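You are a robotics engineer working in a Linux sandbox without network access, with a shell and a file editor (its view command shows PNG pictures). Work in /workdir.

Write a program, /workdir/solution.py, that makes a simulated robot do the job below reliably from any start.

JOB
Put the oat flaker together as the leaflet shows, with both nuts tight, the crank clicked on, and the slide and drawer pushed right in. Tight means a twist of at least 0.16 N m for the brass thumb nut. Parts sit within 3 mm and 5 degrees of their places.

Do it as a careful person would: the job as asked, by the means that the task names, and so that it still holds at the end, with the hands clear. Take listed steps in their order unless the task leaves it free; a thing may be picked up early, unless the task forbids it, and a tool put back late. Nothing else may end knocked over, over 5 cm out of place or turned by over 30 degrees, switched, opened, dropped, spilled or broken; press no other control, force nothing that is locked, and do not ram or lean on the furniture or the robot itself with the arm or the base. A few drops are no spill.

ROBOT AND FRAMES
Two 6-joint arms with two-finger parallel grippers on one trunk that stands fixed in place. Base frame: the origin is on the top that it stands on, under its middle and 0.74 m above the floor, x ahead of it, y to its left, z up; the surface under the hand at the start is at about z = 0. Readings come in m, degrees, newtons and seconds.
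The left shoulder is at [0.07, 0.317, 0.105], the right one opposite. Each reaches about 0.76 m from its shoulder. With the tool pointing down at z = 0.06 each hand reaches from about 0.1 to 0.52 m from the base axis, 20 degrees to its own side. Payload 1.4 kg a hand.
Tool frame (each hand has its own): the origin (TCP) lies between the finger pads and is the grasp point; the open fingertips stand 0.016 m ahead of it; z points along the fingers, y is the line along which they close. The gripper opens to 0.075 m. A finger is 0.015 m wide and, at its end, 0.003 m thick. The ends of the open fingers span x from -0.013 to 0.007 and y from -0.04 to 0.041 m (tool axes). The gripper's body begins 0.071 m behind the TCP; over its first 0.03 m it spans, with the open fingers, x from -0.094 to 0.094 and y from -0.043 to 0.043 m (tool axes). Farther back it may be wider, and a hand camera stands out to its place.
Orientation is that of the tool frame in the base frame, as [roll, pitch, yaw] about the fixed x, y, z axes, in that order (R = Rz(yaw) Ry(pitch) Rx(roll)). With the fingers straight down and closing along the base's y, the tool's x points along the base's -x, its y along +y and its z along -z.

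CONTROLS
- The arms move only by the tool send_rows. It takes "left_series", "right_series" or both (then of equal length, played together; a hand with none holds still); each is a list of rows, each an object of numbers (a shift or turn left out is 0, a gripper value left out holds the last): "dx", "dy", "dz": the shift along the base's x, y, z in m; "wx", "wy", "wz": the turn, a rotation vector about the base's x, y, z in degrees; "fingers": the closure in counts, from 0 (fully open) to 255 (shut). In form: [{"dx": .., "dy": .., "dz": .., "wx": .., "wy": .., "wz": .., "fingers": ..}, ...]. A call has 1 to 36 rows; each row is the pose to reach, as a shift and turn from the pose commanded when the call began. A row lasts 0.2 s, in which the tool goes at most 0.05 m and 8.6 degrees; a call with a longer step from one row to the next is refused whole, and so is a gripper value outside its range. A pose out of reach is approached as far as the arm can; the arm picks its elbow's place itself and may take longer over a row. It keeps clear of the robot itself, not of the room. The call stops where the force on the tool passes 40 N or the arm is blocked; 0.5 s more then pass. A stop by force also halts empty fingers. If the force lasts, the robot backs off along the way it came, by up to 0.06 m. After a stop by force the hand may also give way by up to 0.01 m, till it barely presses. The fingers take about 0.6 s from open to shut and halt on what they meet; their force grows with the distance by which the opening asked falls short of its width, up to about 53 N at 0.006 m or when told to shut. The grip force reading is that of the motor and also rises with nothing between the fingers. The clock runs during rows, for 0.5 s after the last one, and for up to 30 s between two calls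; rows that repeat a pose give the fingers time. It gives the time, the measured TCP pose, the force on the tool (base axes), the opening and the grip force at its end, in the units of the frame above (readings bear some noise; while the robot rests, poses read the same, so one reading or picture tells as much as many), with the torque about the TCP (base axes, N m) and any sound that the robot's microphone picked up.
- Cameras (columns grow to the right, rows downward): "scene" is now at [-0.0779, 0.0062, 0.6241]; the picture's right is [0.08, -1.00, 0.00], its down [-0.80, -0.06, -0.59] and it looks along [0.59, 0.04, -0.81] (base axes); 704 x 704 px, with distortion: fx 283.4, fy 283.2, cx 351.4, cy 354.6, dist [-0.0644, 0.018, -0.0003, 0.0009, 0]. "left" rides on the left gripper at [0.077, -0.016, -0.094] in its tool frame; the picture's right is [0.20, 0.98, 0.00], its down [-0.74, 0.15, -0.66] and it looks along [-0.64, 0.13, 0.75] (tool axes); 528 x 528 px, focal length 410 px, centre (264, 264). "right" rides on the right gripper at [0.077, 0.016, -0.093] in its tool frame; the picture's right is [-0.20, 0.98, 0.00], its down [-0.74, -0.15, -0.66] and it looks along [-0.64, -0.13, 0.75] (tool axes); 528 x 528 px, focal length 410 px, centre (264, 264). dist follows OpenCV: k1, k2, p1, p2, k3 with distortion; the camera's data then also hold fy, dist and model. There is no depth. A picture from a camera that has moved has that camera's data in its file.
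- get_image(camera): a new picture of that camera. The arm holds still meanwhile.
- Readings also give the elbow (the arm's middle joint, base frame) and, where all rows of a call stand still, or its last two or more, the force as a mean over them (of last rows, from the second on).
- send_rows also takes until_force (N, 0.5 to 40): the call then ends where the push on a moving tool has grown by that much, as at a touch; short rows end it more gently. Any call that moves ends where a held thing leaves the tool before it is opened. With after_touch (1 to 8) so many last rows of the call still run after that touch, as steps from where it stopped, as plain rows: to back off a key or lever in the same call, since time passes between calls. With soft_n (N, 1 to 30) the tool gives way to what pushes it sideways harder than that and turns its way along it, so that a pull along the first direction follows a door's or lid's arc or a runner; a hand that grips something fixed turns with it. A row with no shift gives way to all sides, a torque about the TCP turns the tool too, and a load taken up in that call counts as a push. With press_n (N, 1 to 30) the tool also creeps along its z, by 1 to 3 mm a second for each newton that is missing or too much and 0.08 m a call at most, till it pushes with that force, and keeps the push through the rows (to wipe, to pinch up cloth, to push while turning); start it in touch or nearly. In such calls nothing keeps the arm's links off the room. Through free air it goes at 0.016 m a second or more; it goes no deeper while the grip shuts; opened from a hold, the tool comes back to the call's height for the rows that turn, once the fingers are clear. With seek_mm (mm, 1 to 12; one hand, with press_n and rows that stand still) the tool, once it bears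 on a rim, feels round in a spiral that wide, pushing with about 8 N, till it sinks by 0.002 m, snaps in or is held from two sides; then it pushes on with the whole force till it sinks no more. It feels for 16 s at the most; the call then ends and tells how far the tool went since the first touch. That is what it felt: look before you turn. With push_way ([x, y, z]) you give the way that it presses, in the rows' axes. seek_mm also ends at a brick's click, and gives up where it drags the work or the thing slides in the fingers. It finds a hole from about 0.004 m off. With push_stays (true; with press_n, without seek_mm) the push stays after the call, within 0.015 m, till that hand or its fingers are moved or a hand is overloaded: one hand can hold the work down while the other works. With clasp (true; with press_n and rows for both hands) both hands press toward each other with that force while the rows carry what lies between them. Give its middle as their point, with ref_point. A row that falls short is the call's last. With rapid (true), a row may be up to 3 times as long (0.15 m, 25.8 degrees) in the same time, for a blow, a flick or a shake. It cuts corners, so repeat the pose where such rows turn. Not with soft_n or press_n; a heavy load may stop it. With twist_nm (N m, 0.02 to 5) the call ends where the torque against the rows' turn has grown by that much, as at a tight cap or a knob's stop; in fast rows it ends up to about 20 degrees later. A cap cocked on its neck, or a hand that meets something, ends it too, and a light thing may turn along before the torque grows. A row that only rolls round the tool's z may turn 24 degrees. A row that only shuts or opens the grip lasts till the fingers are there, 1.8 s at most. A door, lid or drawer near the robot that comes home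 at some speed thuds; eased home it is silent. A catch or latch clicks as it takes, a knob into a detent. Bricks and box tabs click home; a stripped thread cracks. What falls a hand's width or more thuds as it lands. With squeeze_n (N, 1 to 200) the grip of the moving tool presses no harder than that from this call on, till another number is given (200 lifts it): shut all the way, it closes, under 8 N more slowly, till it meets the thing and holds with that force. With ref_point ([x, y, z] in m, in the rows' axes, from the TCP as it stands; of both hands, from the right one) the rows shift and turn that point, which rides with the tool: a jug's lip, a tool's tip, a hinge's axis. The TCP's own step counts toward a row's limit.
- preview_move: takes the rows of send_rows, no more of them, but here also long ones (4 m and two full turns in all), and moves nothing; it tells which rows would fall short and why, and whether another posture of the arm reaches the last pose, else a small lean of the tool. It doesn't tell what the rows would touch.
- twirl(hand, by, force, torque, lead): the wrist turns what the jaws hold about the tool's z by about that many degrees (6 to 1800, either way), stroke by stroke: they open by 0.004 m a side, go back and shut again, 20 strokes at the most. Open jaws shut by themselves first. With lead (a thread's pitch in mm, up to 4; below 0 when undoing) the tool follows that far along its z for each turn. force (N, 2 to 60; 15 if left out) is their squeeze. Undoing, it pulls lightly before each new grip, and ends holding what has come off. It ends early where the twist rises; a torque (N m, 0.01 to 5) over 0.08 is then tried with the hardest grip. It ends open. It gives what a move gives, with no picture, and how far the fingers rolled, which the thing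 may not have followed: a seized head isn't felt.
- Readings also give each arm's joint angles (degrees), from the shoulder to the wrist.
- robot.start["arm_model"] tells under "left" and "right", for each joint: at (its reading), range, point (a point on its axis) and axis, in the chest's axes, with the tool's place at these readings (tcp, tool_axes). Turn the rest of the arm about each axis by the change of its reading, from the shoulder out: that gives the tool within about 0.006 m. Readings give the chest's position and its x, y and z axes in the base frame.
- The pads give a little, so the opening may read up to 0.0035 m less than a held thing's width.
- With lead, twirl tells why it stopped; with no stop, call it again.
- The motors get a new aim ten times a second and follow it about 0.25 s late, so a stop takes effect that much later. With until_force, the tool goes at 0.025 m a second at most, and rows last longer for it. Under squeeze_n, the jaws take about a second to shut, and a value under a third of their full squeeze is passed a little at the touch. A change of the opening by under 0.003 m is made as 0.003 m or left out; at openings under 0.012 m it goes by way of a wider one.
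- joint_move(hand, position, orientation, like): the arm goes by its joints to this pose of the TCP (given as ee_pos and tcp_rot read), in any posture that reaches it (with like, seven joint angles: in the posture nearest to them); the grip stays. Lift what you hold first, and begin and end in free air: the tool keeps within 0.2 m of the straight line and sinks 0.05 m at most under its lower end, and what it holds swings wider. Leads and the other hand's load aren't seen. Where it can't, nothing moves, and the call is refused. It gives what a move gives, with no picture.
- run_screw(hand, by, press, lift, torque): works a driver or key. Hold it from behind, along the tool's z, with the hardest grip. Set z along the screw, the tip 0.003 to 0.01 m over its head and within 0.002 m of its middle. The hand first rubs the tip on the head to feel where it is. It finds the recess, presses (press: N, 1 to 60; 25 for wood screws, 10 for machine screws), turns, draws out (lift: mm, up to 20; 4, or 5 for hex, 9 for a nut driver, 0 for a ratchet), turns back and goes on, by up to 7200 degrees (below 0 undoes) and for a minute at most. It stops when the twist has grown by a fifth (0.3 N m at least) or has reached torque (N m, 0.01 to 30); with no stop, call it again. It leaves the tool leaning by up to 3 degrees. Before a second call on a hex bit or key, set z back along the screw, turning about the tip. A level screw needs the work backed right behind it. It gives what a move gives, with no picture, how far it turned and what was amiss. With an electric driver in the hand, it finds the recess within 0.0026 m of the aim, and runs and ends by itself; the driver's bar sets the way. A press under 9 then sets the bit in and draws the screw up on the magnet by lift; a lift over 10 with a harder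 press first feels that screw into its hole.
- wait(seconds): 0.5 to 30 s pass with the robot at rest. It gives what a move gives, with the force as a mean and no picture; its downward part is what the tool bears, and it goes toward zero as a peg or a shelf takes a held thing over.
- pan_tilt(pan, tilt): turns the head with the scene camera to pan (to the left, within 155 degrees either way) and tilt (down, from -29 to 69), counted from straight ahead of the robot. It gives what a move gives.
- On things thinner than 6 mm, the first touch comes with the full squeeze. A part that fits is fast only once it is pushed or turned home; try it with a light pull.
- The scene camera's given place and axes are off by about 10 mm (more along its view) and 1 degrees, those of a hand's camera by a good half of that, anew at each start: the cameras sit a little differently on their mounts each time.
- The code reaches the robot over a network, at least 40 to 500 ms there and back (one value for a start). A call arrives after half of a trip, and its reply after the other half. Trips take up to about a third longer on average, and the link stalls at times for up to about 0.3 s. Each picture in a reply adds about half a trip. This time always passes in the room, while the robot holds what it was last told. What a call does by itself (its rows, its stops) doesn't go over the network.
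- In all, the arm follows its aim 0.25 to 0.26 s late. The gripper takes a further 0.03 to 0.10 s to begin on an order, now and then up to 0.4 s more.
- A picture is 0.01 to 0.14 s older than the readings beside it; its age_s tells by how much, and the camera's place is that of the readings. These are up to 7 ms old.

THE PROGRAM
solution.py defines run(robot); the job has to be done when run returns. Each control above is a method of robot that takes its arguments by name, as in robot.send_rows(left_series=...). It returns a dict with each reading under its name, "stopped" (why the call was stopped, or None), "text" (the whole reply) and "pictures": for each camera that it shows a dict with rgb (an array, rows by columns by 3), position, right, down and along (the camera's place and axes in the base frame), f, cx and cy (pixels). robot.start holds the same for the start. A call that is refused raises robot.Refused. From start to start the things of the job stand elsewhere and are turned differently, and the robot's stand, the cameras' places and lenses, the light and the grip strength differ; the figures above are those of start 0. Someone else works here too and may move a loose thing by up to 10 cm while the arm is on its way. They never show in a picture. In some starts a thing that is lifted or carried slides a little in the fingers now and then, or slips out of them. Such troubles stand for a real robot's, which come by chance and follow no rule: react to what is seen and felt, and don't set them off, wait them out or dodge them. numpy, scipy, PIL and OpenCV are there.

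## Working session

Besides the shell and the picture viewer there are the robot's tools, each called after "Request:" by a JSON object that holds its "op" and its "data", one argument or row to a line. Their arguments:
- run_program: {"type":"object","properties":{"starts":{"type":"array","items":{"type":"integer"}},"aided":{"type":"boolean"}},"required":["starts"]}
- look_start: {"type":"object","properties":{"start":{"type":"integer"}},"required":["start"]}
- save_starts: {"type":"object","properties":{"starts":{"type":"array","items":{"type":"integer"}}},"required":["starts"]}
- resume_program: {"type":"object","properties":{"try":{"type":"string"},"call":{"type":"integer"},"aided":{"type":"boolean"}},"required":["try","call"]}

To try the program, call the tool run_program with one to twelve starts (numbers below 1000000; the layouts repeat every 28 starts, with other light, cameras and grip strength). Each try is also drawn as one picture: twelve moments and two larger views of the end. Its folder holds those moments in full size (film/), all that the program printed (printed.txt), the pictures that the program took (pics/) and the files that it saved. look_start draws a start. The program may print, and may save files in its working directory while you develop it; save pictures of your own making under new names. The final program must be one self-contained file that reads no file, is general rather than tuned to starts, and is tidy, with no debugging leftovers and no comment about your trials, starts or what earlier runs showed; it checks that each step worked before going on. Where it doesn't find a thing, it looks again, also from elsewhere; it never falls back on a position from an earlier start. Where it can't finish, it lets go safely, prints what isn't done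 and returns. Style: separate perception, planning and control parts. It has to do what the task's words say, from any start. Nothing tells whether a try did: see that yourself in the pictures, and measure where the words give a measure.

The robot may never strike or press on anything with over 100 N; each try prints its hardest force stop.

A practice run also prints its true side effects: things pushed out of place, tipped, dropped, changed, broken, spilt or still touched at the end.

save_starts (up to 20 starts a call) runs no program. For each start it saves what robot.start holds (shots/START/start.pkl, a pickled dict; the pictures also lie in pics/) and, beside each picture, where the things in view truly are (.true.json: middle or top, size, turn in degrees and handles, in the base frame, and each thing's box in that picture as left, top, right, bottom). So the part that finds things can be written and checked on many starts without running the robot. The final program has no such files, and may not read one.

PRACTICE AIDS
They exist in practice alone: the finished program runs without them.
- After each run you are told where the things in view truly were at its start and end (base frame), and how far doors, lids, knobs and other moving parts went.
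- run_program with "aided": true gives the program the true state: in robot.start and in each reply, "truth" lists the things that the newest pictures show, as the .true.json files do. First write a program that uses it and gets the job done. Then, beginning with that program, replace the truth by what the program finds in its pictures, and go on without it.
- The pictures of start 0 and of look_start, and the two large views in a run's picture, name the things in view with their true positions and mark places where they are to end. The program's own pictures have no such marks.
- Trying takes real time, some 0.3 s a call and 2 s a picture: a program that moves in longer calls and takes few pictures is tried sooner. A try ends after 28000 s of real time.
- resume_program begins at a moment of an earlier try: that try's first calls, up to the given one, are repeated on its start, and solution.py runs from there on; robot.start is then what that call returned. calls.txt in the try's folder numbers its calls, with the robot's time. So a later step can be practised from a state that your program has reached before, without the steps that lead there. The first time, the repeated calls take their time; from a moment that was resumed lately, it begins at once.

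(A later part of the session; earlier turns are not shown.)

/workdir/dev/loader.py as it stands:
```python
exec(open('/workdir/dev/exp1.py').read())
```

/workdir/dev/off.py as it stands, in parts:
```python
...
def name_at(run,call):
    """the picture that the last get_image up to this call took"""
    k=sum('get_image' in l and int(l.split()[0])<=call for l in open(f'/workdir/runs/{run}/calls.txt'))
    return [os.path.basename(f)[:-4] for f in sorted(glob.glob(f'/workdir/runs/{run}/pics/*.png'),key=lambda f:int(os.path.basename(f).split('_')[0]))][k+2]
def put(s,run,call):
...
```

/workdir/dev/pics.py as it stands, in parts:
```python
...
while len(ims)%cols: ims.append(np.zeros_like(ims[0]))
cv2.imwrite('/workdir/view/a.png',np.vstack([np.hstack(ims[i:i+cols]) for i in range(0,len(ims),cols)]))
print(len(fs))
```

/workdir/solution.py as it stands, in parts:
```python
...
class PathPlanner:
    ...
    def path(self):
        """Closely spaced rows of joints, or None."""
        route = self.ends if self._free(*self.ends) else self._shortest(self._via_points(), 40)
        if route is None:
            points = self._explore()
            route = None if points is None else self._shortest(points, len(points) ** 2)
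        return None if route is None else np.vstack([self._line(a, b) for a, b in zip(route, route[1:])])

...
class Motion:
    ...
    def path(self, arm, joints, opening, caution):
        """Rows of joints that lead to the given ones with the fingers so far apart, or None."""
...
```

```bash
cd /workdir && python3 - <<'EOF'
for st,lo in ((152,880),(151,810)):
    L=[l.split() for l in open(f'runs/069_start{st}/calls.txt') if l[0].isdigit()]
    out=[];p=None
    for l in L:
        n,t,c=int(l[0]),float(l[1]),l[3]
        if n>=lo: out.append('%d:%s%s'%(n,{'get_image':'I','preview_move':'p','send_rows':'S','joint_move':'J'}.get(c,c),'%.1f'%(t-p) if c=='send_rows' else ''))
        p=t
    print(st,' '.join(out))
EOF
head -3 runs/069_start152/calls.txt; ls runs/069_start152/pics | wc -l; cat src/i_control.py
```

```text
152 880:I 881:p 882:S5.6 883:S1.4 884:S1.2 885:S1.0 886:p 887:S7.5 888:J 889:p 890:S3.9 891:I 892:p 893:S4.0 894:p 895:S0.9 896:S6.4 897:I 898:S2.2 899:S1.2 900:S1.1 901:I 902:p 903:S2.3 904:p 905:S5.2 906:I 907:p 908:I 909:I 910:S1.7 911:I 912:I 913:S3.9 914:S1.6 915:S0.7 916:S0.8 917:S1.0 918:I 919:I 920:p 921:S7.2 922:J 923:p 924:S2.6 925:S4.1 926:J 927:I 928:S1.4 929:S5.3 930:S1.0 931:S0.7 932:p 933:S7.8 934:J 935:p 936:S1.1 937:S4.4 938:I 939:p 940:S4.2 941:p 942:S1.3 943:S6.6 944:I 945:p 946:S6.3 947:p 948:S2.6 949:S6.9 950:I 951:S1.5 952:S4.1 953:S1.2 954:S1.2 955:S1.1 956:S1.0 957:S0.9 958:p 959:S1.6 960:S1.1 961:J 962:I 963:p 964:S3.7 965:I 966:p 967:S1.5 968:S3.0 969:I 970:S2.0 971:S1.2 972:S1.1 973:I 974:p 975:S3.0 976:p 977:S4.7 978:I 979:p 980:I 981:I 982:S1.8 983:I 984:I 985:S3.9 986:S2.0 987:S2.0 988:S1.1 989:I 990:I 991:S4.0 992:S0.8 993:S0.7 994:S1.3 995:S0.9 996:I 997:I 998:p 999:S4.6 1000:p 1001:S4.8 1002:J
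151 810:p 811:S1.8 812:I 813:p 814:p 815:S1.7 816:I 817:p 818:I 819:I 820:S2.0 821:I 822:I 823:S4.0 824:S1.8 825:S0.8 826:S1.3 827:S0.9 828:I 829:I 830:p 831:S6.8 832:J 833:p 834:S1.2 835:S5.8 836:J 837:I 838:S1.6 839:S5.4 840:S1.0 841:S0.9 842:p 843:S7.8 844:J 845:p 846:S1.2 847:S5.2 848:I 849:p 850:S5.2 851:p 852:S1.2 853:S5.0 854:I 855:p 856:S4.2 857:S1.6 858:I 859:S1.5 860:S4.7 861:S1.1 862:S1.2 863:S1.2 864:S1.0 865:S1.0 866:p 867:S7.7 868:S1.0 869:J 870:p 871:S5.2 872:I 873:p 874:S3.4 875:I 876:p 877:S1.0 878:S3.0 879:I 880:S2.1 881:S1.0 882:S1.2 883:I 884:p 885:S3.4 886:J 887:p 888:S1.2 889:S4.4 890:I 891:p 892:I 893:I 894:S1.8 895:I 896:I 897:S4.0 898:S0.8 899:S0.8 900:S1.3 901:S1.0 902:I 903:I 904:p 905:S4.4 906:p 907:S5.0
1 2.8 s send_rows
2 2.9 s preview_move
3 7.5 s send_rows
378
# =====================================================================================
# Control: one arm, with its friction and its errors made up for
# =====================================================================================


class Trouble(Exception):
    """A step has failed; it may be worth trying again."""


class Barred(Trouble):
    """An arm has no way to a pose, and has not moved."""


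class Arm:
    """Poses here are where the tool truly is, as far as the cameras have shown."""

    FRICTION = np.array([0.23, 0.34, 0.45, 0.41, 0.33, 0.28])
    BACKLASH = np.array([0.13, 0.02, 0.0, 0.0, 0.0, 0.02])
    STIFFNESS = np.array([80, 80, 80, 10, 10, 10.0])
    FULL_OPENING = 0.075

    def __init__(self, robot, side):
        self.robot, self.side = robot, side
        self.nominal = Kinematics(robot.start["arm_model"][side])
        self.kin = Kinematics(self.nominal.description, Kinematics.USUAL_ERRORS)
        self.heading, self.trend, self.correction = np.zeros((3, 6))
        self.weight, self.centre, self.refused, self.snapped = 0.0, np.zeros(3), [], False
        self.note(robot.start)
        self.nominal_camera = self.camera = inverse(self.read_pose) @ camera_pose(robot.start["pictures"][side])
        self.command, self.aim, self.trail, self.adrift = self.read_pose, self.joints, self.joints[None], np.inf

    def note(self, reply):
        rotation = Rotation.from_euler("xyz", reply[self.side + "_tcp_rot"], degrees=True).as_matrix()
        self.read_pose = pose(reply[self.side + "_ee_pos"], rotation)
        self.force = np.array(reply[self.side + "_ft_force"])
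        self.torque = np.array(reply[self.side + "_wrist_torque"])
        self.opening, self.reply = reply[self.side + "_width"], reply
        self.snapped |= "snap" in str(reply.get("heard"))

    @property
    def joints(self):
        return self.nominal.solve(self.read_pose)[0][0] - self.BACKLASH * self.trend

    @property
    def pose(self):
        return displaced(self.kin.tool_pose(self.joints), self.correction)

    @property
    def goal(self):
        """The pose that the arm was last sent to."""
        return displaced(self.kin.tool_pose(self.aim), self.correction)

    @property
    def twist(self):
        """The torque that holds back the tool's roll: the mean of its reading and of what the joint's lag tells."""
        lag = np.radians(self.aim[5] - self.joints[5]) * self.trend[5]
        return (self.STIFFNESS[5] * lag + abs(self.torque @ self.read_pose[:3, 2])) / 2

    def spheres(self, opening=None):
        opening = self.opening if opening is None else min(opening, self.FULL_OPENING)
        return hand_spheres(int(round(opening / MM)), int(self.nominal_camera[1, 3] / MM))

    def penalties(self, tools):
        """What it costs for each of some poses that the tool has met with trouble at or near it."""
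        costs = np.zeros(len(tools))
        for T, penalty in self.refused:
            costs[(np.abs(tools - T)[:, :3] * [4, 4, 4, 22]).max(axis=(1, 2)) < 1] += penalty
        return costs

    def joints_for(self, poses):
        joints, slack = self.kin.solve([displaced(T, -self.correction) for T in poses])
        if slack.min() < -5:
            raise Trouble("the %s arm cannot reach" % self.side)
        return np.clip(joints, self.kin.low + 0.5, self.kin.high - 0.5)

    def bracing(self, joints, force, point):
        """By how much the joints' commands must lead for a point of the tool to push with a force."""
        places = self.kin.chain(joints + np.vstack([np.zeros(6), 0.01 * np.eye(6)]))[0] @ np.r_[point, 1]
        levers = (places[1:, :3] - places[0, :3]) / np.radians(0.01)
        return np.degrees(levers @ force / self.STIFFNESS)

    def _commands(self, joints, leads):
        """The poses to send, and for each the row of joints that it belongs to."""
        ahead = []
        for q, lead in zip(joints, leads):
            self.heading, self.trend = np.clip(np.array([self.heading, self.trend]) + (q - self.aim) / 0.12, -1, 1)
            self.aim = q
            ahead.append(q + self.FRICTION * self.heading + lead)
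        commands = [(self.command, 0)]
        for k, T in enumerate(self.nominal.chain(ahead)[0]):
            commands += [(step, k) for step in between(commands[-1][0], T, 0.049, 8.4)]
        return commands[1:]

    def _rows(self, poses):
        """Rows that lead through poses; their turns count on past half a turn."""
        steps = [np.zeros(6)]
        for T in poses:
            step = difference(self.command, T)
            steps.append(min(step, step - np.r_[0, 0, 0, 360 * unit(step[3:])], key=lambda each: norm(each - steps[-1])))
        return [dict(zip(("dx", "dy", "dz", "wx", "wy", "wz"), map(float, step))) for step in steps[1:]]

    def _grip(self, opening):
        return {} if opening is None else {"fingers": float(np.clip(255 * (1 - opening / self.FULL_OPENING), 0, 255))}

    def allows(self, joints, openings=None):
        """Whether the robot would go through rows of joints; it keeps the arms away from itself."""
        picked = np.unique(np.linspace(len(joints) - 1, 0, 36).astype(int))
        rows = [dict(row, **self._grip(opening)) for row, opening in
                zip(self._rows(self.nominal.chain(joints[picked])[0]), np.broadcast_to(openings, len(joints))[picked])]
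        try:
            text = self.robot.preview_move(**{self.side + "_series": rows})["text"]
        except self.robot.Refused:
            return False
        if "fall short" in text: log("preview", len(joints), text[:5], text[text.find("("):][:100])  #D
        return "fall short" not in text

    def play(self, joints, opening=None, forces=None, point=(0, 0, 0), **options):
        """Leads the arm through rows of joints, pushing with the forces; gives the reason if it was stopped."""
        leads = np.zeros((len(joints), 6))
        if forces is not None:
            leads += [self.bracing(q, f, point) for q, f in zip(joints, np.broadcast_to(forces, (len(joints), 3)))]
        if self.weight:
            leads += [self.bracing(q, self.weight * Z, self.centre) for q in joints]
        grips = [self._grip(width) for width in np.broadcast_to(opening, len(joints))]
        commands = self._commands(joints, leads)
        for first in range(0, len(commands), 36):
            part = commands[first:first + 36]
            rows = [dict(row, **grips[k]) for row, (_, k) in zip(self._rows(T for T, _ in part), part)]
            stopped = self._send(rows, options)
            self.command, self.adrift = part[-1][0], self.adrift + 1
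            if stopped:
                self.count_from_here()
                self.command, self.adrift = self.read_pose, np.inf
                return stopped
        return None

    def _send(self, rows, options):
        try:
            self.note(self.robot.send_rows(**{self.side + "_series": rows}, **options))
        except self.robot.Refused as refusal:
            return "refused (%s)" % refusal
        hindrance = next((key for key in self.reply if "out of reach" in key or "leant on" in key), None)
        if hindrance:
            self.refused.append((self.goal, np.inf))
        return self.reply["stopped"] or hindrance

    def count_from_here(self):
        """Has the next move made up for friction from where the joints are, not from where they were sent."""
        self.heading, self.aim = np.zeros(6), self.joints

    def anchor(self):
        """In free air, names the commanded pose outright, since stops and long chains of shifts leave it in doubt."""
        if self.adrift < 8:
            return
        angles = Rotation.from_matrix(self.command[:3, :3]).as_euler("xyz", degrees=True)
        try:
            self.note(self.robot.joint_move(hand=self.side, position=self.command[:3, 3].tolist(),
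                                            orientation=angles.tolist(), like=list(self.reply[self.side + "_joint angles"])))
            self.adrift = 0
        except self.robot.Refused:
            pass

    def through(self, poses, **options):
        return self.play(self.joints_for(poses), **options)

    def line(self, T, step=0.02, **options):
        return self.through(between(self.goal, T, step, 300 * step), **options)

    def fingers(self, opening, **options):
        return self.play([self.aim], opening, **options)

    def spread(self, opening):
        """Sets the empty fingers so far apart, unless they about are, or no opening is asked for."""
        if opening is not None and abs(self.opening - min(opening, self.FULL_OPENING)) > 0.0025:
            self.fingers(opening)

    def settle(self, T, **options):
        """Moves straight to a pose, slowly at the end so that the joints do not overshoot."""
        self.count_from_here()
        step = difference(T, self.goal)
        length = max(norm(step[:3]), norm(step[3:]) / 400, 1e-6)
        left = [d for d in (0.0, 0.002, 0.005, 0.01, 0.018, *np.arange(0.03, length, 0.02)) if d < length]
        return self.through([displaced(T, step * d / length) for d in left[::-1]], **options)
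```

```bash
cd /workdir && cp solution.py /workdir/snap/built_s21.py && cat > /tmp/sheet.py <<'EOF'
import glob,os,sys,cv2,numpy as np
def name_at(run,call):
    k=sum('get_image' in l and int(l.split()[0])<=call for l in open(f'/workdir/runs/{run}/calls.txt') if l[0].isdigit())
    return sorted(glob.glob(f'/workdir/runs/{run}/pics/*.png'),key=lambda f:int(os.path.basename(f).split('_')[0]))[k+2]
ims=[]
for run,calls in (('069_start152',(919,927,938,944)),('069_start151',(829,837,848,854))):
    for c in calls:
        f=name_at(run,c); im=cv2.imread(f)
        if im.shape[0]==528: im=im[::-1,::-1]
        im=cv2.resize((255*(im/255)**.7).astype(np.uint8),(440,440)); cv2.putText(im,'%s %d %s'%(run[-3:],c,os.path.basename(f)),(5,15),0,.5,(0,255,0),1); ims.append(im)
cv2.imwrite('/workdir/view/a.png',np.vstack([np.hstack(ims[:4]),np.hstack(ims[4:])]))
EOF
python3 /tmp/sheet.py
```

```text
(no output)
```

View /workdir/view/a.png

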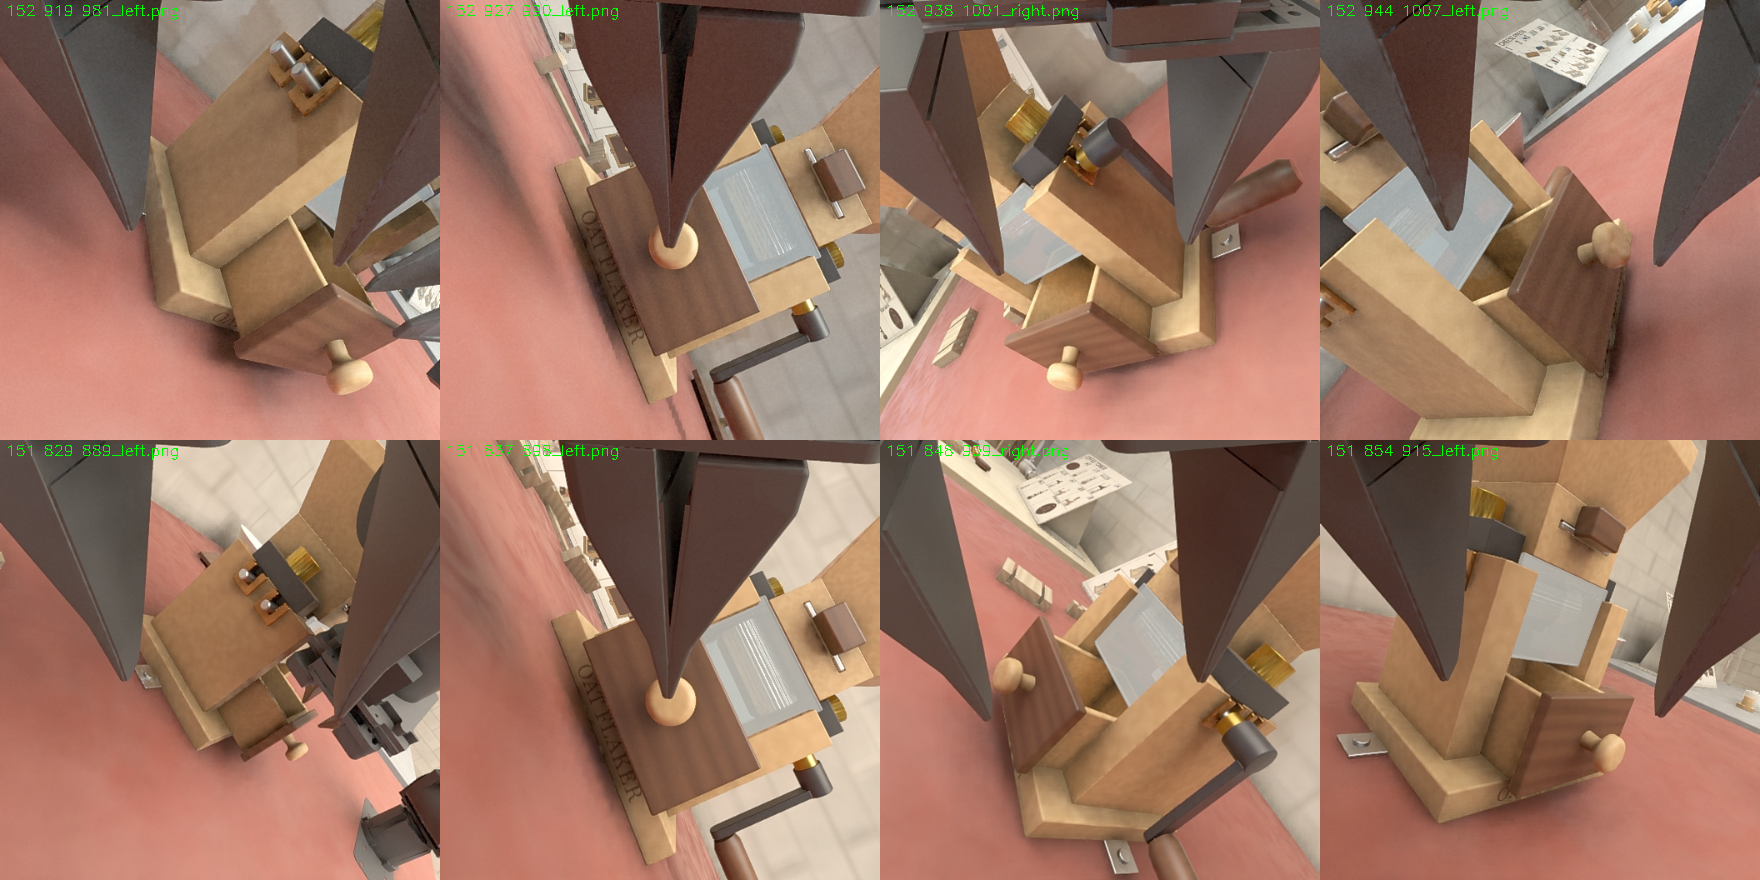

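```bash
cd /workdir && cat > dev/exp1.py <<'EOF'
import numpy as np, cv2
def run(robot):
    r=robot.start
    def show(tag,r):
        print(tag,np.round(np.array(r['left_ee_pos'])*1e3,1).tolist(),r['left_tcp_rot'],'F',r['left_ft_force'],'T',r['left_wrist_torque'],'q',r['left_joint angles'],r.get('stopped'),[k for k in r if 'leant' in k or 'reach' in k])
    show('start',r)
    for k in range(9):
        r=robot.send_rows(left_series=[{'dx':0.002*i} for i in (1,2,3)])
        show(k,r)
        if k in (1,3,5) or r['stopped']:
            for cam in ('scene','left'):
                p=robot.get_image(camera=cam)['pictures'][cam]; cv2.imwrite('x%d_%s.png'%(k,cam),p['rgb'][...,::-1])
        if r['stopped']: print(r['text'][:900]); break
EOF
cp dev/loader.py solution.py
```

```text
(no output)
```

Request:
{"op": "resume_program", "data": {
  "try": "069_start152",
  "call": 928
}}

```text
start 152: the program ran to its end; ended at 1574 s after 15 calls; force stops 1, the hardest at 45 N; side effects: flaker drawer is still touched; picture: runs/070_start152/film.png
truly, at the start (base frame, m): bronze bush middle [0.101, 0.066, 0.011], turned -95.0 degrees; bronze bush middle [0.474, -0.126, 0.011], turned -31.0 degrees; bronze bush middle [0.233, 0.14, 0.011], turned 89.0 degrees; bronze bush middle [0.234, 0.067, 0.011], turned 81.0 degrees; long roller middle [0.403, 0.058, 0.024], turned -145.0 degrees; short roller middle [0.451, 0.098, 0.024], turned 35.0 degrees; clear guard middle [0.365, 0.296, 0.035], turned -79.0 degrees; bearing clamp middle [0.19, 0.229, 0.012], turned -107.0 degrees; clear guard middle [0.412, 0.306, 0.035], turned -79.0 degrees; bearing clamp middle [0.489, 0.359, 0.012], turned -132.0 degrees; oat hopper middle [0.592, -0.155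, 0.056], turned -119.0 degrees; feed slide middle [0.338, -0.345, 0.009], turned 100.0 degrees; hopper lid middle [0.582, -0.341, 0.02], turned -35.0 degrees; flake drawer middle [0.382, -0.509, 0.029], turned -126.0 degrees; brass thumb nut middle [0.149, -0.184, 0.008], turned 10.0 degrees; flaker crank middle [0.294, -0.246, 0.01], turned -9.0 degrees
truly, at the end (base frame, m): bronze bush middle [0.334, -0.151, 0.119], turned -90.0 degrees; bronze bush middle [0.365, -0.049, 0.119], turned -90.0 degrees; bronze bush middle [0.334, -0.049, 0.119], turned 90.0 degrees; bronze bush middle [0.366, -0.151, 0.119], turned 90.0 degrees; long roller middle [0.334, -0.105, 0.118], turned 0.0 degrees; short roller middle [0.365, -0.1, 0.118], turned 0.0 degrees; clear guard middle [0.388, -0.1, 0.108], turned -90.0 degrees; bearing clamp middle [0.349, -0.049, 0.136], turned -90.0 degrees; clear guard middle [0.312, -0.1, 0.108], turned -90.0 degrees; bearing clamp middle [0.35, -0.152, 0.136], turned 90.0 degrees; oat hopper middle [0.35, -0.099, 0.188], turned -90.0 degrees; feed slide middle [0.339, -0.098, 0.167], turned -90.0 degrees; hopper lid middle [0.582, -0.341, 0.02], turned -35.0 degrees; flake drawer middle [0.33, -0.101, 0.047], turned -90.0 degrees; brass thumb nut middle [0.35, -0.049, 0.156], turned 45.0 degrees; brass thumb nut middle [0.35, -0.151, 0.156], turned -22.0 degrees
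start [209.0, -90.1, 60.2] [-105.9, 31.0, -127.7] F [-0.6, 0.7, 1.5] T [-0.01, 0.03, 0.03] q [83.7, 12.7, 0.0, 148.3, -48.6, 142.1, 76.1] None []
0 [212.9, -91.3, 60.5] [-106.0, 30.8, -128.1] F [-0.3, 1.7, 0.9] T [-0.01, 0.04, 0.04] q [82.8, 12.8, 0.0, 148.2, -49.0, 140.9, 75.6] None []
1 [217.8, -90.8, 60.9] [-106.0, 30.9, -128.1] F [-1.3, 2.0, 0.7] T [0.01, 0.0, 0.0] q [81.8, 12.9, 0.0, 148.2, -49.5, 140.0, 75.0] None []
2 [223.9, -91.9, 62.0] [-105.9, 30.8, -128.0] F [-1.7, 1.1, 1.1] T [-0.01, 0.03, 0.01] q [80.6, 13.1, 0.0, 147.8, -50.0, 138.9, 74.4] None []
3 [230.4, -92.0, 62.2] [-105.6, 30.8, -128.0] F [-2.3, 1.0, 3.0] T [0.07, 0.02, 0.06] q [79.3, 13.6, 0.0, 147.8, -51.4, 137.7, 73.4] None []
4 [236.5, -91.4, 62.3] [-105.4, 30.8, -127.9] F [-1.4, 0.9, 0.9] T [0.01, 0.01, 0.04] q [78.1, 14.0, 0.0, 147.8, -52.4, 136.5, 72.6] None []
5 [242.5, -91.4, 61.6] [-105.4, 30.7, -128.0] F [-1.5, -0.9, -0.4] T [0.0, 0.0, 0.03] q [76.9, 14.4, 0.0, 147.7, -53.1, 135.3, 72.1] None []
6 [248.4, -91.0, 61.4] [-105.5, 30.8, -127.9] F [-1.4, 1.7, 0.8] T [-0.04, 0.02, 0.01] q [75.8, 14.7, 0.0, 147.4, -53.4, 134.3, 71.6] None []
7 [254.0, -90.6, 61.7] [-105.4, 30.8, -127.8] F [-1.4, 1.8, 0.1] T [-0.02, 0.01, 0.02] q [74.8, 14.9, 0.0, 147.2, -53.8, 133.5, 71.1] None []
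8 [257.3, -90.2, 61.8] [-105.4, 31.0, -127.8] F [-5.0, 4.8, 2.7] T [-0.01, 0.0, 0.07] q [74.1, 15.0, 0.0, 147.1, -54.0, 132.9, 70.6] None []
```

```bash
cd /workdir && head -c 200 solution.py && ls -la snap/built_s21.py && cat > dev/exp1.py <<'EOF'
def run(robot):
    print(robot.start['text'][:1800])
    print([k for k in robot.start])
EOF
```

```text
exec(open('/workdir/dev/exp1.py').read())
-rw-r--r-- 1 agent agent 159442 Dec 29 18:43 snap/built_s21.py
```

Request:
{"op": "resume_program", "data": {
  "try": "069_start152",
  "call": 929
}}

```text
start 152: the program ran to its end; ended at 1568 s after 0 calls; force stops 1, the hardest at 46 N; side effects: flaker drawer is still touched; picture: runs/071_start152/film.png
truly, at the start (base frame, m): bronze bush middle [0.101, 0.066, 0.011], turned -95.0 degrees; bronze bush middle [0.474, -0.126, 0.011], turned -31.0 degrees; bronze bush middle [0.233, 0.14, 0.011], turned 89.0 degrees; bronze bush middle [0.234, 0.067, 0.011], turned 81.0 degrees; long roller middle [0.403, 0.058, 0.024], turned -145.0 degrees; short roller middle [0.451, 0.098, 0.024], turned 35.0 degrees; clear guard middle [0.365, 0.296, 0.035], turned -79.0 degrees; bearing clamp middle [0.19, 0.229, 0.012], turned -107.0 degrees; clear guard middle [0.412, 0.306, 0.035], turned -79.0 degrees; bearing clamp middle [0.489, 0.359, 0.012], turned -132.0 degrees; oat hopper middle [0.592, -0.155, 0.056], turned -119.0 degrees; feed slide middle [0.338, -0.345, 0.009], turned 100.0 degrees; hopper lid middle [0.582, -0.341, 0.02], turned -35.0 degrees; flake drawer middle [0.382, -0.509, 0.029], turned -126.0 degrees; brass thumb nut middle [0.149, -0.184, 0.008], turned 10.0 degrees; flaker crank middle [0.294, -0.246, 0.01],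 turned -9.0 degrees
truly, at the end (base frame, m): bronze bush middle [0.334, -0.151, 0.119], turned -90.0 degrees; bronze bush middle [0.365, -0.049, 0.119], turned -90.0 degrees; bronze bush middle [0.334, -0.049, 0.119], turned 90.0 degrees; long roller middle [0.334, -0.105, 0.118], turned 0.0 degrees; short roller middle [0.365, -0.1, 0.118], turned 0.0 degrees; clear guard middle [0.388, -0.1, 0.108], turned -90.0 degrees; bearing clamp middle [0.349, -0.049, 0.136], turned -90.0 degrees; clear guard middle [0.312, -0.1, 0.108], turned -90.0 degrees; bearing clamp middle [0.35, -0.152, 0.136], turned 90.0 degrees; oat hopper middle [0.35, -0.099, 0.188], turned -90.0 degrees; feed slide middle [0.339, -0.098, 0.167], turned -90.0 degrees; hopper lid middle [0.582, -0.341, 0.02], turned -35.0 degrees; flake drawer middle [0.298, -0.101, 0.047], turned -89.0 degrees; brass thumb nut middle [0.35, -0.049, 0.156], turned 45.0 degrees; brass thumb nut middle [0.35, -0.151, 0.156], turned -22.0 degrees; flaker crank middle [0.333, -0.215, 0.081], turned 169.0 degrees
t: 1567.8
left_ee_pos: [0.2256, -0.0894, 0.0621]
left_tcp_rot: [-105.2, 31.9, -129.0]
left_ft_force: [-0.5, -0.3, 1.1]
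left_wrist_torque: [-0.04, 0.01, 0.03]
left_width: 0.0
left_finger_force: 0.1
left_joint angles: [79.8, 13.3, 0.0, 149.2, -53.3, 137.3, 71.5]
left_elbow: [0.0741, 0.221, 0.362]
right_ee_pos: [0.0898, -0.6471, 0.2572]
right_tcp_rot: [180.0, 39.7, 94.5]
right_ft_force: [0.1, -0.3, -0.6]
right_wrist_torque: [0.01, -0.04, 0.01]
right_width: 0.0224
right_finger_force: 0.0
right_joint angles: [-85.0, -4.8, 0.0, 84.7, 60.4, 90.3, 0.4]
right_elbow: [0.06, -0.2981, 0.3681]
left joints allow a turn about the tool's z of: [140.0, -40.0]
chest position: [-0.0, 0.0002, 0.105]
chest axes: [[1.0, 0.0, 0.0], [0.0, 1.0, 0.0], [0.0, 0.0, 1.0]]
head pan, tilt: [-0.1, 53.9]
stops so far: 2, the hardest at 46 N
stopped in row 24 (left hand): the force on the tool passed its limit at 46 N (the readings are from after the stop); the commanded pose is now the measured one
['stopped', 'text', 't', 'left_ee_pos', 'left_tcp_rot', 'left_ft_force', 'left_wrist_torque', 'left_width', 'left_finger_force', 'left_joint angles', 'left_elbow', 'right_ee_pos', 'right_tcp_rot', 'right_ft_force', 'right_wrist_torque', 'right_width', 'right_finger_force', 'right_joint angles', 'right_elbow', "left joints allow a turn about the tool's z of", 'chest position', 'chest axes', 'head pan, tilt', 'stops so far', 'stopped in row 24 (left hand)', 'pictures', 'arm_model']
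```

```bash
cd /workdir && python3 - <<'EOF'
for st,lo,hi in ((152,560,900),):
    L=[l.split() for l in open(f'runs/069_start{st}/calls.txt') if l[0].isdigit()]
    out=[];p=None
    for l in L:
        n,t,c=int(l[0]),float(l[1]),l[3]
        if lo<=n<hi and c!='preview_move': out.append('%s%s%s'%('%d:'%n if n%10==0 else '',{'get_image':'I','send_rows':'','joint_move':'J'}.get(c,c),'%.1f'%(t-p) if c=='send_rows' else ''))
        p=t
    print(st,' '.join(out))
EOF
cat src/l_fastening.py | sed -n 1,117p
```

```text
152 560:3.3 4.0 1.3 3.2 4.0 1.3 3.2 4.0 1.3 3.2 570:3.9 1.6 3.2 3.9 1.4 3.1 4.0 1.4 3.1 4.0 580:1.6 3.1 4.0 1.8 3.1 4.0 1.6 3.1 4.0 1.3 590:3.2 4.0 1.3 3.2 3.9 1.4 3.2 3.9 1.7 3.2 600:3.9 1.4 3.2 4.0 1.6 3.1 4.0 1.3 0.8 0.8 610:0.7 1.0 1.0 I 1.4 1.6 J I 620:1.0 5.2 I 2.0 1.2 1.1 I 4.7 1.4 630:1.2 1.1 0.9 2.8 J I 2.0 4.3 640:I 2.1 1.1 1.2 I 4.2 I 1.5 I 650:2.8 1.4 1.4 I 2.8 1.6 660:6.3 I 1.3 I I 3.1 0.7 0.8 0.7 670:1.8 1.8 1.7 1.2 1.4 6.4 4.2 680:2.5 2.2 5.9 J pan_tilt I 1.2 690:5.0 I 1.2 4.2 I 2.2 1.1 1.2 I 3.9 J 1.4 0.7 1.0 1.1 2.8 I 1.6 7.1 I 2.0 1.4 1.1 I 7.9 720:0.8 J I 1.6 I 3.0 1.6 1.3 I 2.8 730:2.0 0.7 0.8 0.8 1.9 2.0 1.7 2.0 1.8 1.7 740:1.3 1.0 I 1.1 2.4 J I 6.0 7.5 I 5.7 J 1.2 4.1 I 760:2.3 1.1 1.2 I 2.4 4.8 I 770:I I 1.7 I I 2.1 0.7 2.0 2.0 0.7 780:1.3 1.0 I I 4.8 1.4 2.3 J 790:I 2.1 2.0 I 2.1 1.1 1.2 I 800:3.6 1.4 1.2 1.0 1.0 1.3 J I 810:1.6 5.7 I 1.8 1.2 1.1 I 5.1 820:4.7 I I I 1.8 I I 3.8 1.9 830:0.8 1.2 1.0 I I 5.0 2.9 1.6 840:J I 1.5 5.2 1.1 1.2 1.2 0.9 1.0 850:1.3 4.2 J I 4.2 2.5 I 1.5 1.4 860:1.1 1.2 1.2 0.9 1.0 1.1 5.0 J I 3.0 I 2.1 1.4 I 2.2 1.1 1.2 880:I 5.6 1.4 1.2 1.0 7.5 J 890:3.9 I 4.0 0.9 6.4 I 2.2 1.2
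# =====================================================================================
# Control: screwing and pushing home
# =====================================================================================


class Fastening(Handling):
    """What makes a part fast once it has been put in."""

    TIGHT = 0.36

    def start_thread(self, nut, seat):
        """Turns a held nut onto its stud.  The thread has caught when a light pull leaves the nut there."""
        misses = []
        for _ in range(10):
            self.carry(nut, seat)
            self.sight(nut, seat.base)
            places = self.hover(nut, seat, misses)
            self.lead(nut, places + between(places[-1], pose(-0.016 * seat.inward) @ places[-1], 0.003))
            log("pulled", len(misses) - 1, difference(seat.place, nut.pose) * U, nut.holder.force)  #D
            if seat.out(nut.pose) < seat.depth + 0.002:
                return self.lead(nut, between(nut.holder.goal @ nut.grip, seat.place, 0.004))
        raise Trouble("the nut does not catch on its thread")

    def reach_over(self, nut):
        """Brings an open hand over a nut; gives its arm, and its poses for a stroke in the nut's frame."""
        arm, tools = turning_strokes(self.world, nut)
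        if tools is None or len(tools) < 5:
            raise Trouble("no hand can turn the nut")
        log("strokes", arm.side, len(tools), tools[0][2, 2])  #D
        self.travel(arm, lifted(nut.place @ tools[len(tools) // 2], 0.02), 0.034)
        self.steady(arm, self.world.frame)
        return arm, tools

    def clamp_down(self, nut, seat, clamp, clamp_seat):
        """Screws a nut tight and sees that the clamp under it has stayed straight."""
        for limit in (2.2, 3, 4):
            self.examine(clamp, clamp_seat, [self.screw_down(nut, seat)])
            turned, clamp.place = abs(wrap(yaw_of(clamp.place) - yaw_of(clamp_seat.home))), clamp_seat.home
            if turned < limit:
                return
            log("SQUARING", turned)  #D
            self.slacken(nut, seat)
            self.square(clamp, clamp_seat)
        raise Trouble("the clamp turns with its nut")

    def slacken(self, nut, seat):
        arm, tools = self.reach_over(nut)
        poses = list(nut.place @ tools[len(tools) // 2::-1])
        self.must(arm.settle(poses[0]) or arm.fingers(0, squeeze_n=200) or arm.through(poses))
        self.withdraw(arm, seat)

    def square(self, clamp, seat):
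        """Pinches a clamp straight on its stud."""
        moves = self.approach(clamp, lambda: plan_retaking(self.world, clamp, Stop(seat.home, seat.way, seat.gap)))
        if moves:
            arm = moves[0].arm
            self.steady(arm, seat.base)
            self.must(arm.settle(seat.home @ clamp.kind.grasps[moves[0].grasp]) or arm.fingers(0, squeeze_n=50))
            self.withdraw(arm, seat)

    def screw_down(self, nut, seat):
        """Turns a nut down stroke by stroke, with a grip that slips before it could harm the thread; gives the arm."""
        arm, tools = self.reach_over(nut)
        advance = THREAD_PITCH * MM * abs(wrap(yaw_of(tools[-1]) - yaw_of(tools[0]))) / 360
        poses = list(nut.place @ tools)
        back = poses[len(poses) // 2:0:-1]
        strokes = (seat.out(nut.place) + 0.0015) / advance
        for stroke in range(int(1.1 * strokes) + 8):
            rows = [lifted(T, 0.004) for T in back] + [lifted(poses[0], 0.001), poses[0], poses[0]]
            self.must(arm.through(rows, opening=0.033, squeeze_n=200))
            self.must(arm.through(poses[:2], opening=0, squeeze_n=34))
            log("stroke", "%.2f" % arm.twist, arm.opening * 1e3, difference(poses[1], arm.pose) * U)  #D
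            if not 0.02 < arm.opening < 0.026:
                raise Trouble("the fingers missed the nut")
            if arm.twist < 0.11 and stroke < 1.1 * strokes:
                self.must(arm.through(poses[2:]))
                nut.place = lifted(nut.place, -min(advance, seat.out(nut.place)))
                poses = list(nut.place @ tools)
                back = poses[:0:-1]
            elif self.tighten(arm, poses[1:]):
                early, nut.place = seat.out(nut.place) > 0.0025, seat.home
                log("tight", early)  #D
                self.withdraw(arm, seat)
                if early and not self.inspect(nut, seat):
                    raise Trouble("the nut binds before it is down")
                return arm
            else:
                back = poses[min(5, len(poses) - 1):0:-1]
        self.withdraw(arm, seat)
        raise Trouble("the nut does not get tight")

    def tighten(self, arm, poses):
        """Turns on in small steps with a hard grip; tells whether the nut took the full twist."""
        arm.fingers(0, squeeze_n=200)
        for T in [T for a, b in zip(poses[:4], poses[1:]) for T in between(a, b, 1, 2.1)]:
            self.must(arm.through([T]))
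            log("tighten", "%.2f" % arm.twist, arm.torque[2])  #D
            if arm.twist > self.TIGHT:
                self.must(arm.through([arm.pose]))
                return True
        return False

    def click_on(self, crank, seat):
        """Pushes a held crank along its axle, harder and harder, till it snaps on."""
        arm, places = crank.holder, [seat.out_by(-0.001)] * 6
        arm.fingers(0, squeeze_n=200)
        try:
            for force in range(4, 56, 4):
                self.lead(crank, places, seat, np.linspace(force - 4, force, 7)[1:])
                log("push", force, difference(seat.home, crank.pose) * U, crank.holder.force)  #D
                if arm.snapped or seat.out(crank.pose) > 0.005 or norm(arm.force) > 33:
                    break
            self.lead(crank, places, seat, np.linspace(force, 0, 7)[1:])
        except Trouble:
            if not arm.snapped:
                raise
```

```bash
cd /workdir && cat src/k_handling.py
```

```text
# =====================================================================================
# Control: picking up, putting down and putting in
# =====================================================================================


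class Handling(Looking):
    """What the two arms can do with one part at a time."""

    def approach(self, thing, plan):
        """Plans till a hand may hover over a thing for the first of the moves; gives those moves, or None."""
        for _ in range(15):
            moves = plan()
            if moves is None:
                break
            arm, grasp, stop = moves[0][:3]
            log("moves", thing.kind.name, thing.middle * 1e3, [(m.arm.side, m.grasp, (m.target.place @ thing.kind.grasps[m.grasp])[:3, 2], m.target.place[:2, 3] * 1e3) for m in moves])  #D
            tool = thing.pose @ thing.kind.grasps[grasp]
            try:
                self.travel(arm, stop.backed_off(tool), thing.kind.widths[grasp] + 2 * stop.gap, [tool])
            except Barred:
                continue
            return moves
        return None

    def pick(self, thing, move):
        """Takes up the thing on the table that a hand hovers over, by a last look unless it is hidden from there."""
        found = find_again(self.world, self.cameras.of_hand(move.arm), thing)
        show(found, "before grasp")  #D
        if found.count[thing] > 20:
            if found.support[thing] < 0.4:
                move.arm.refused.append((thing.pose @ thing.kind.grasps[move.grasp], 1.0))
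                raise Trouble("the %s is no longer where it lay" % thing.kind.name)
            found.accept()
        self.take(thing, move, move.source.way)

    def retake(self, thing, seat):
        """Takes a part out of its seat again."""
        moves = self.approach(thing, lambda: plan_retaking(self.world, thing, seat))
        if moves is None:
            raise Trouble("no hand can get at the %s" % thing.kind.name)
        self.steady(moves[0].arm, seat.base, thing)
        self.take(thing, moves[0], (seat.out(thing.pose) - seat.out(seat.route[0])) * seat.inward)

    def take(self, thing, move, away):
        arm, kind = move.arm, thing.kind
        grasp, width = kind.grasps[move.grasp], kind.widths[move.grasp]
        if arm.settle(thing.pose @ grasp) or norm(difference(arm.pose, thing.pose @ grasp)[:3]) > 0.006:
            arm.refused.append((thing.pose @ grasp, 4.0))
            arm.line(move.source.backed_off(thing.pose @ grasp))
            raise Trouble("the hand cannot get at the %s" % kind.name)
        arm.fingers(0, squeeze_n=50)
        miss = difference(np.eye(4), inverse(arm.pose) @ thing.pose @ grasp)
        log("closed", arm.opening * 1e3, width * 1e3, miss * U, arm.force)  #D
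        if not -0.004 < arm.opening - width < 0.003:
            arm.refused.append((thing.pose @ grasp, 2.0))
            self.withdraw(arm, move.source)
            raise Trouble("the fingers missed the %s" % kind.name)
        thing.holder, thing.grasp, thing.width, arm.snapped = arm, move.grasp, arm.opening, False
        thing.grip = thing.grasped = displaced(np.eye(4), miss * [1, 0, 1, 0, 1, 0]) @ inverse(grasp)
        arm.weight, arm.centre = WEIGHTS[kind.name], apply(thing.grip, thing.shape.middle)
        self.lead(thing, between(thing.pose, pose(away) @ thing.pose, 0.012))
        self.sight(thing)

    def withdraw(self, arm, stop):
        arm.weight = 0.0
        arm.fingers(arm.opening + 2 * stop.gap + 0.001)
        arm.line(stop.backed_off(arm.goal))

    def let_go(self, thing, stop):
        arm, thing.place, thing.holder = thing.holder, thing.pose, None
        self.withdraw(arm, stop)

    def carry(self, thing, stop):
        """Takes a held thing to where the route to a stop begins."""
        tools = [place @ inverse(thing.grip) for place in (*stop.route, stop.place)]
        self.travel(thing.holder, tools[0], beyond=tools[1:])

    def put_down(self, thing, stop):
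        arm = thing.holder
        self.carry(thing, stop)
        arm.line(lifted(stop.place, -0.002) @ inverse(thing.grip), step=0.01)
        self.let_go(thing, stop)
        thing.place = stop.place
        thing.tumbled = all(stop.place[2, :3] @ lying[2, :3] < 0.99 for lying in thing.kind.lying)

    def fetch(self, thing, seats):
        """Takes a loose thing in a grasp that suits one of the seats; gives that seat.

        A hopper is stood up first, since only then can its front be told from its back.
        """
        for _ in range(7):
            self.locate(thing)
            targets = [] if thing.kind.name == "hopper" and thing.askew else seats
            moves = self.approach(thing, lambda: plan_moves(self.world, thing, targets))
            if moves is None:
                if not any(self.remove(other, thing.middle) for other in blockers(self.world, thing, targets)):
                    self.shove(thing)
                continue
            self.pick(thing, moves[0])
            if moves[0].target in seats:
                return moves[0].target
            self.put_down(thing, moves[0].target)
        raise Trouble("the %s does not come to lie as needed" % thing.kind.name)

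    def remove(self, thing, point):
        """Moves a loose thing well away from a point; tells whether that could be done."""
        self.locate(thing)
        moves = self.approach(thing, lambda: plan_removal(self.world, thing, point))
        if moves:
            self.pick(thing, moves[0])
            self.put_down(thing, moves[0].target)
        return bool(moves)

    def shove(self, thing):
        """Pushes a thing that no hand can take along the table, with shut fingertips."""
        for start, stroke in [] if thing.kind.name in STOOD else shoves(self.world, thing):
            for arm, tool in pushing_poses(self.world, thing, start, stroke, 0.035 * Z, 125):
                try:
                    self.travel(arm, lifted(tool, 0.035), 0.0, [tool, pose(stroke) @ tool])
                except Barred:
                    continue
                log("shove", thing.kind.name, thing.middle * 1e3, stroke * 1e3, arm.side, tool[:3, 2])  #D
                self.steady(arm, thing)
                stopped = arm.settle(tool) or arm.line(pose(stroke) @ tool, 0.006)
                arm.line(pose(0.035 * Z - 0.008 * unit(stroke)) @ arm.goal)
                thing.place, thing.tumbled = pose(stroke - 0.01 * unit(stroke)) @ thing.place, True
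                return self.must(stopped)
        raise Trouble("no hand can take the %s" % thing.kind.name)

    def lead(self, thing, places, seat=None, pushes=0.0):
        """Leads a held thing through poses, pushing it into the seat with so many newtons."""
        arm, tools = thing.holder, [place @ inverse(thing.grip) for place in places]
        if seat is None:
            return self.must(arm.through(tools))
        arm.count_from_here()
        point = apply(thing.grip @ inverse(seat.home), seat.edge)
        return self.must(arm.through(tools, forces=np.outer(pushes, seat.inward), point=point))

    def hover(self, thing, seat, misses):
        """Brings a held part over the mouth of its seat and gives the poses that lead in from there.

        They make up for a part of what the arm has missed by, and stray the more the more tries have failed.
        """
        stray = np.cross(seat.inward, self.random.normal(0, min(len(misses), 6) * 0.0003, 3))
        places = [pose(stray) @ seat.at(row) for row in seat.entry]
        thing.holder.settle(places[0] @ inverse(thing.grip))
        self.sight(thing, seat.base)
        miss = np.clip(difference(places[0], thing.pose)[:3], -0.004, 0.004)
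        misses.append(miss - seat.inward * (miss @ seat.inward))
        log("hover", difference(places[0], thing.pose) * U, stray * 1e3)  #D
        return [pose(-0.5 * np.mean(misses, 0)) @ place for place in places[1:]]

    def enter(self, thing, seat):
        """Gets a held part started in its seat, trying again where it stays on the rim."""
        misses = []
        self.carry(thing, seat)
        for attempt in range(8):
            if attempt == (0 if seat.view else 2):
                self.watch(thing, seat)
            if attempt == 0:
                self.sight(thing, seat.base)
            places = self.hover(thing, seat, misses)
            if not has_room(self.world, thing, seat):
                raise Trouble("the %s has slid too far in the hand" % thing.kind.name)
            self.lead(thing, places + places[-1:], seat, np.r_[np.zeros(len(places) - 2), 0.5, 1, 1] * seat.push)
            log("entered", attempt, "short %.1f" % (seat.behind(thing) * 1e3), difference(seat.route[-1], thing.pose) * U, thing.holder.force)  #D
            if seat.lag <= seat.behind(thing) < 1.8 * seat.lag:
                self.lead(thing, seat.rocked(places[-1], 2) + places[-1:], seat, seat.push)
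                log("rocked", "short %.1f" % (seat.behind(thing) * 1e3))  #D
            if seat.behind(thing) < seat.lag:
                return
            clear = pose(-0.006 * seat.inward) @ thing.pose
            self.lead(thing, [clear] + between(clear, seat.route[0], 0.004, 4))
        thing.holder.refused.append((seat.place @ inverse(thing.grip), 3.0))
        raise Trouble("the %s does not go in" % thing.kind.name)

    def sink(self, thing, seat):
        """Takes a part that has entered its seat as far as the hand goes along; where it drags, rocks it and pushes."""
        goal = seat.out(seat.place)
        self.lead(thing, between(seat.gliding(seat.out(thing.pose)), seat.gliding(goal - 0.002), 0.005))
        for rocking, push in ((1.5, 0.4), (3, 0.8), (3, 1.2), (4, 1.6), (4, 2), (4, 2.5)):
            log("sunk", rocking, "short %.1f" % ((seat.out(thing.pose) - goal) * 1e3), difference(seat.place, thing.pose) * U, thing.holder.force)  #D
            if seat.out(thing.pose) < goal + 0.0012:
                break
            deeper, deepest = (seat.gliding(max(goal - 0.002, seat.out(thing.pose) - more)) for more in (0.008, 0.013))
            self.lead(thing, seat.rocked(deeper, rocking) + between(deeper, deepest, 0.005), seat if goal else None, push)
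        reached = seat.out(thing.pose)
        self.lead(thing, [seat.out_by(reached)])
        if reached > 1.2 * goal + 0.005:
            raise Trouble("the %s sticks" % thing.kind.name)

    def draw_out(self, thing, seat):
        """Takes a held part back to where it is clear of its seat."""
        length = seat.out(seat.route[0]) - seat.out(thing.pose)
        if length > 0 and seat.distance(thing) < seat.depth + 0.03:
            self.lead(thing, between(thing.pose, pose(-length * seat.inward) @ thing.pose, 0.008))

    def still_held(self):
        """After a failed step, strikes off what has slipped out of a hand; gives what has not, or None."""
        self.watcher = None
        for thing in filter(None, map(self.world.load, self.arms)):
            if not thing.dropped:
                return thing
            thing.holder.weight, thing.place, thing.holder = 0.0, thing.pose, None
            self.world.lose(thing)
        return None

    def find_lost(self):
        while self.world.lost:
            thing = self.world.lost.pop()
            self.search(thing.kind, thing.middle)

    def set_aside(self, thing):
        """Puts a held thing down on the table; a guard, which would not stand there, goes back into its block."""
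        if thing.kind.name == "guard":
            stops = [seat for block in self.world.named("guard block") for seat in block_seats(block)
                     if not self.world.taken(apply(seat.home, thing.shape.middle), thing)]
        else:
            stops = table_halts(self.world, thing, thing.kind.lying)
        for stop in stops_in_reach(self.world, thing, stops)[:8]:
            try:
                return self.put_down(thing, stop) if stop.mouth is None else self.put_back(thing, stop)
            except Barred:
                continue
        raise Trouble("there is no room to put the %s down" % thing.kind.name)

    def put_back(self, thing, seat):
        self.enter(thing, seat)
        self.sink(thing, seat)
        self.let_go(thing, seat)
        thing.place, self.watcher = seat.home, None

    def loose_parts(self, name):
        """The loose parts of a kind, the nearest to the frame first."""
        stand = KINDS.get(STOOD.get(name))
        if stand and not self.world.named(STANDS[stand.name][0][0]) and (self.world.named(stand.name) or self.search(stand)):
            self.locate(self.world.named(stand.name)[0], 0.08, 60)
            self.world.unpack(self.world.named(stand.name)[0])
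        if not self.world.loose(name) and not self.search(KINDS[name]):
            raise Trouble("no %s is to be found" % name)
        return sorted(self.world.loose(name), key=lambda thing: norm(thing.middle - self.world.frame.middle))
```

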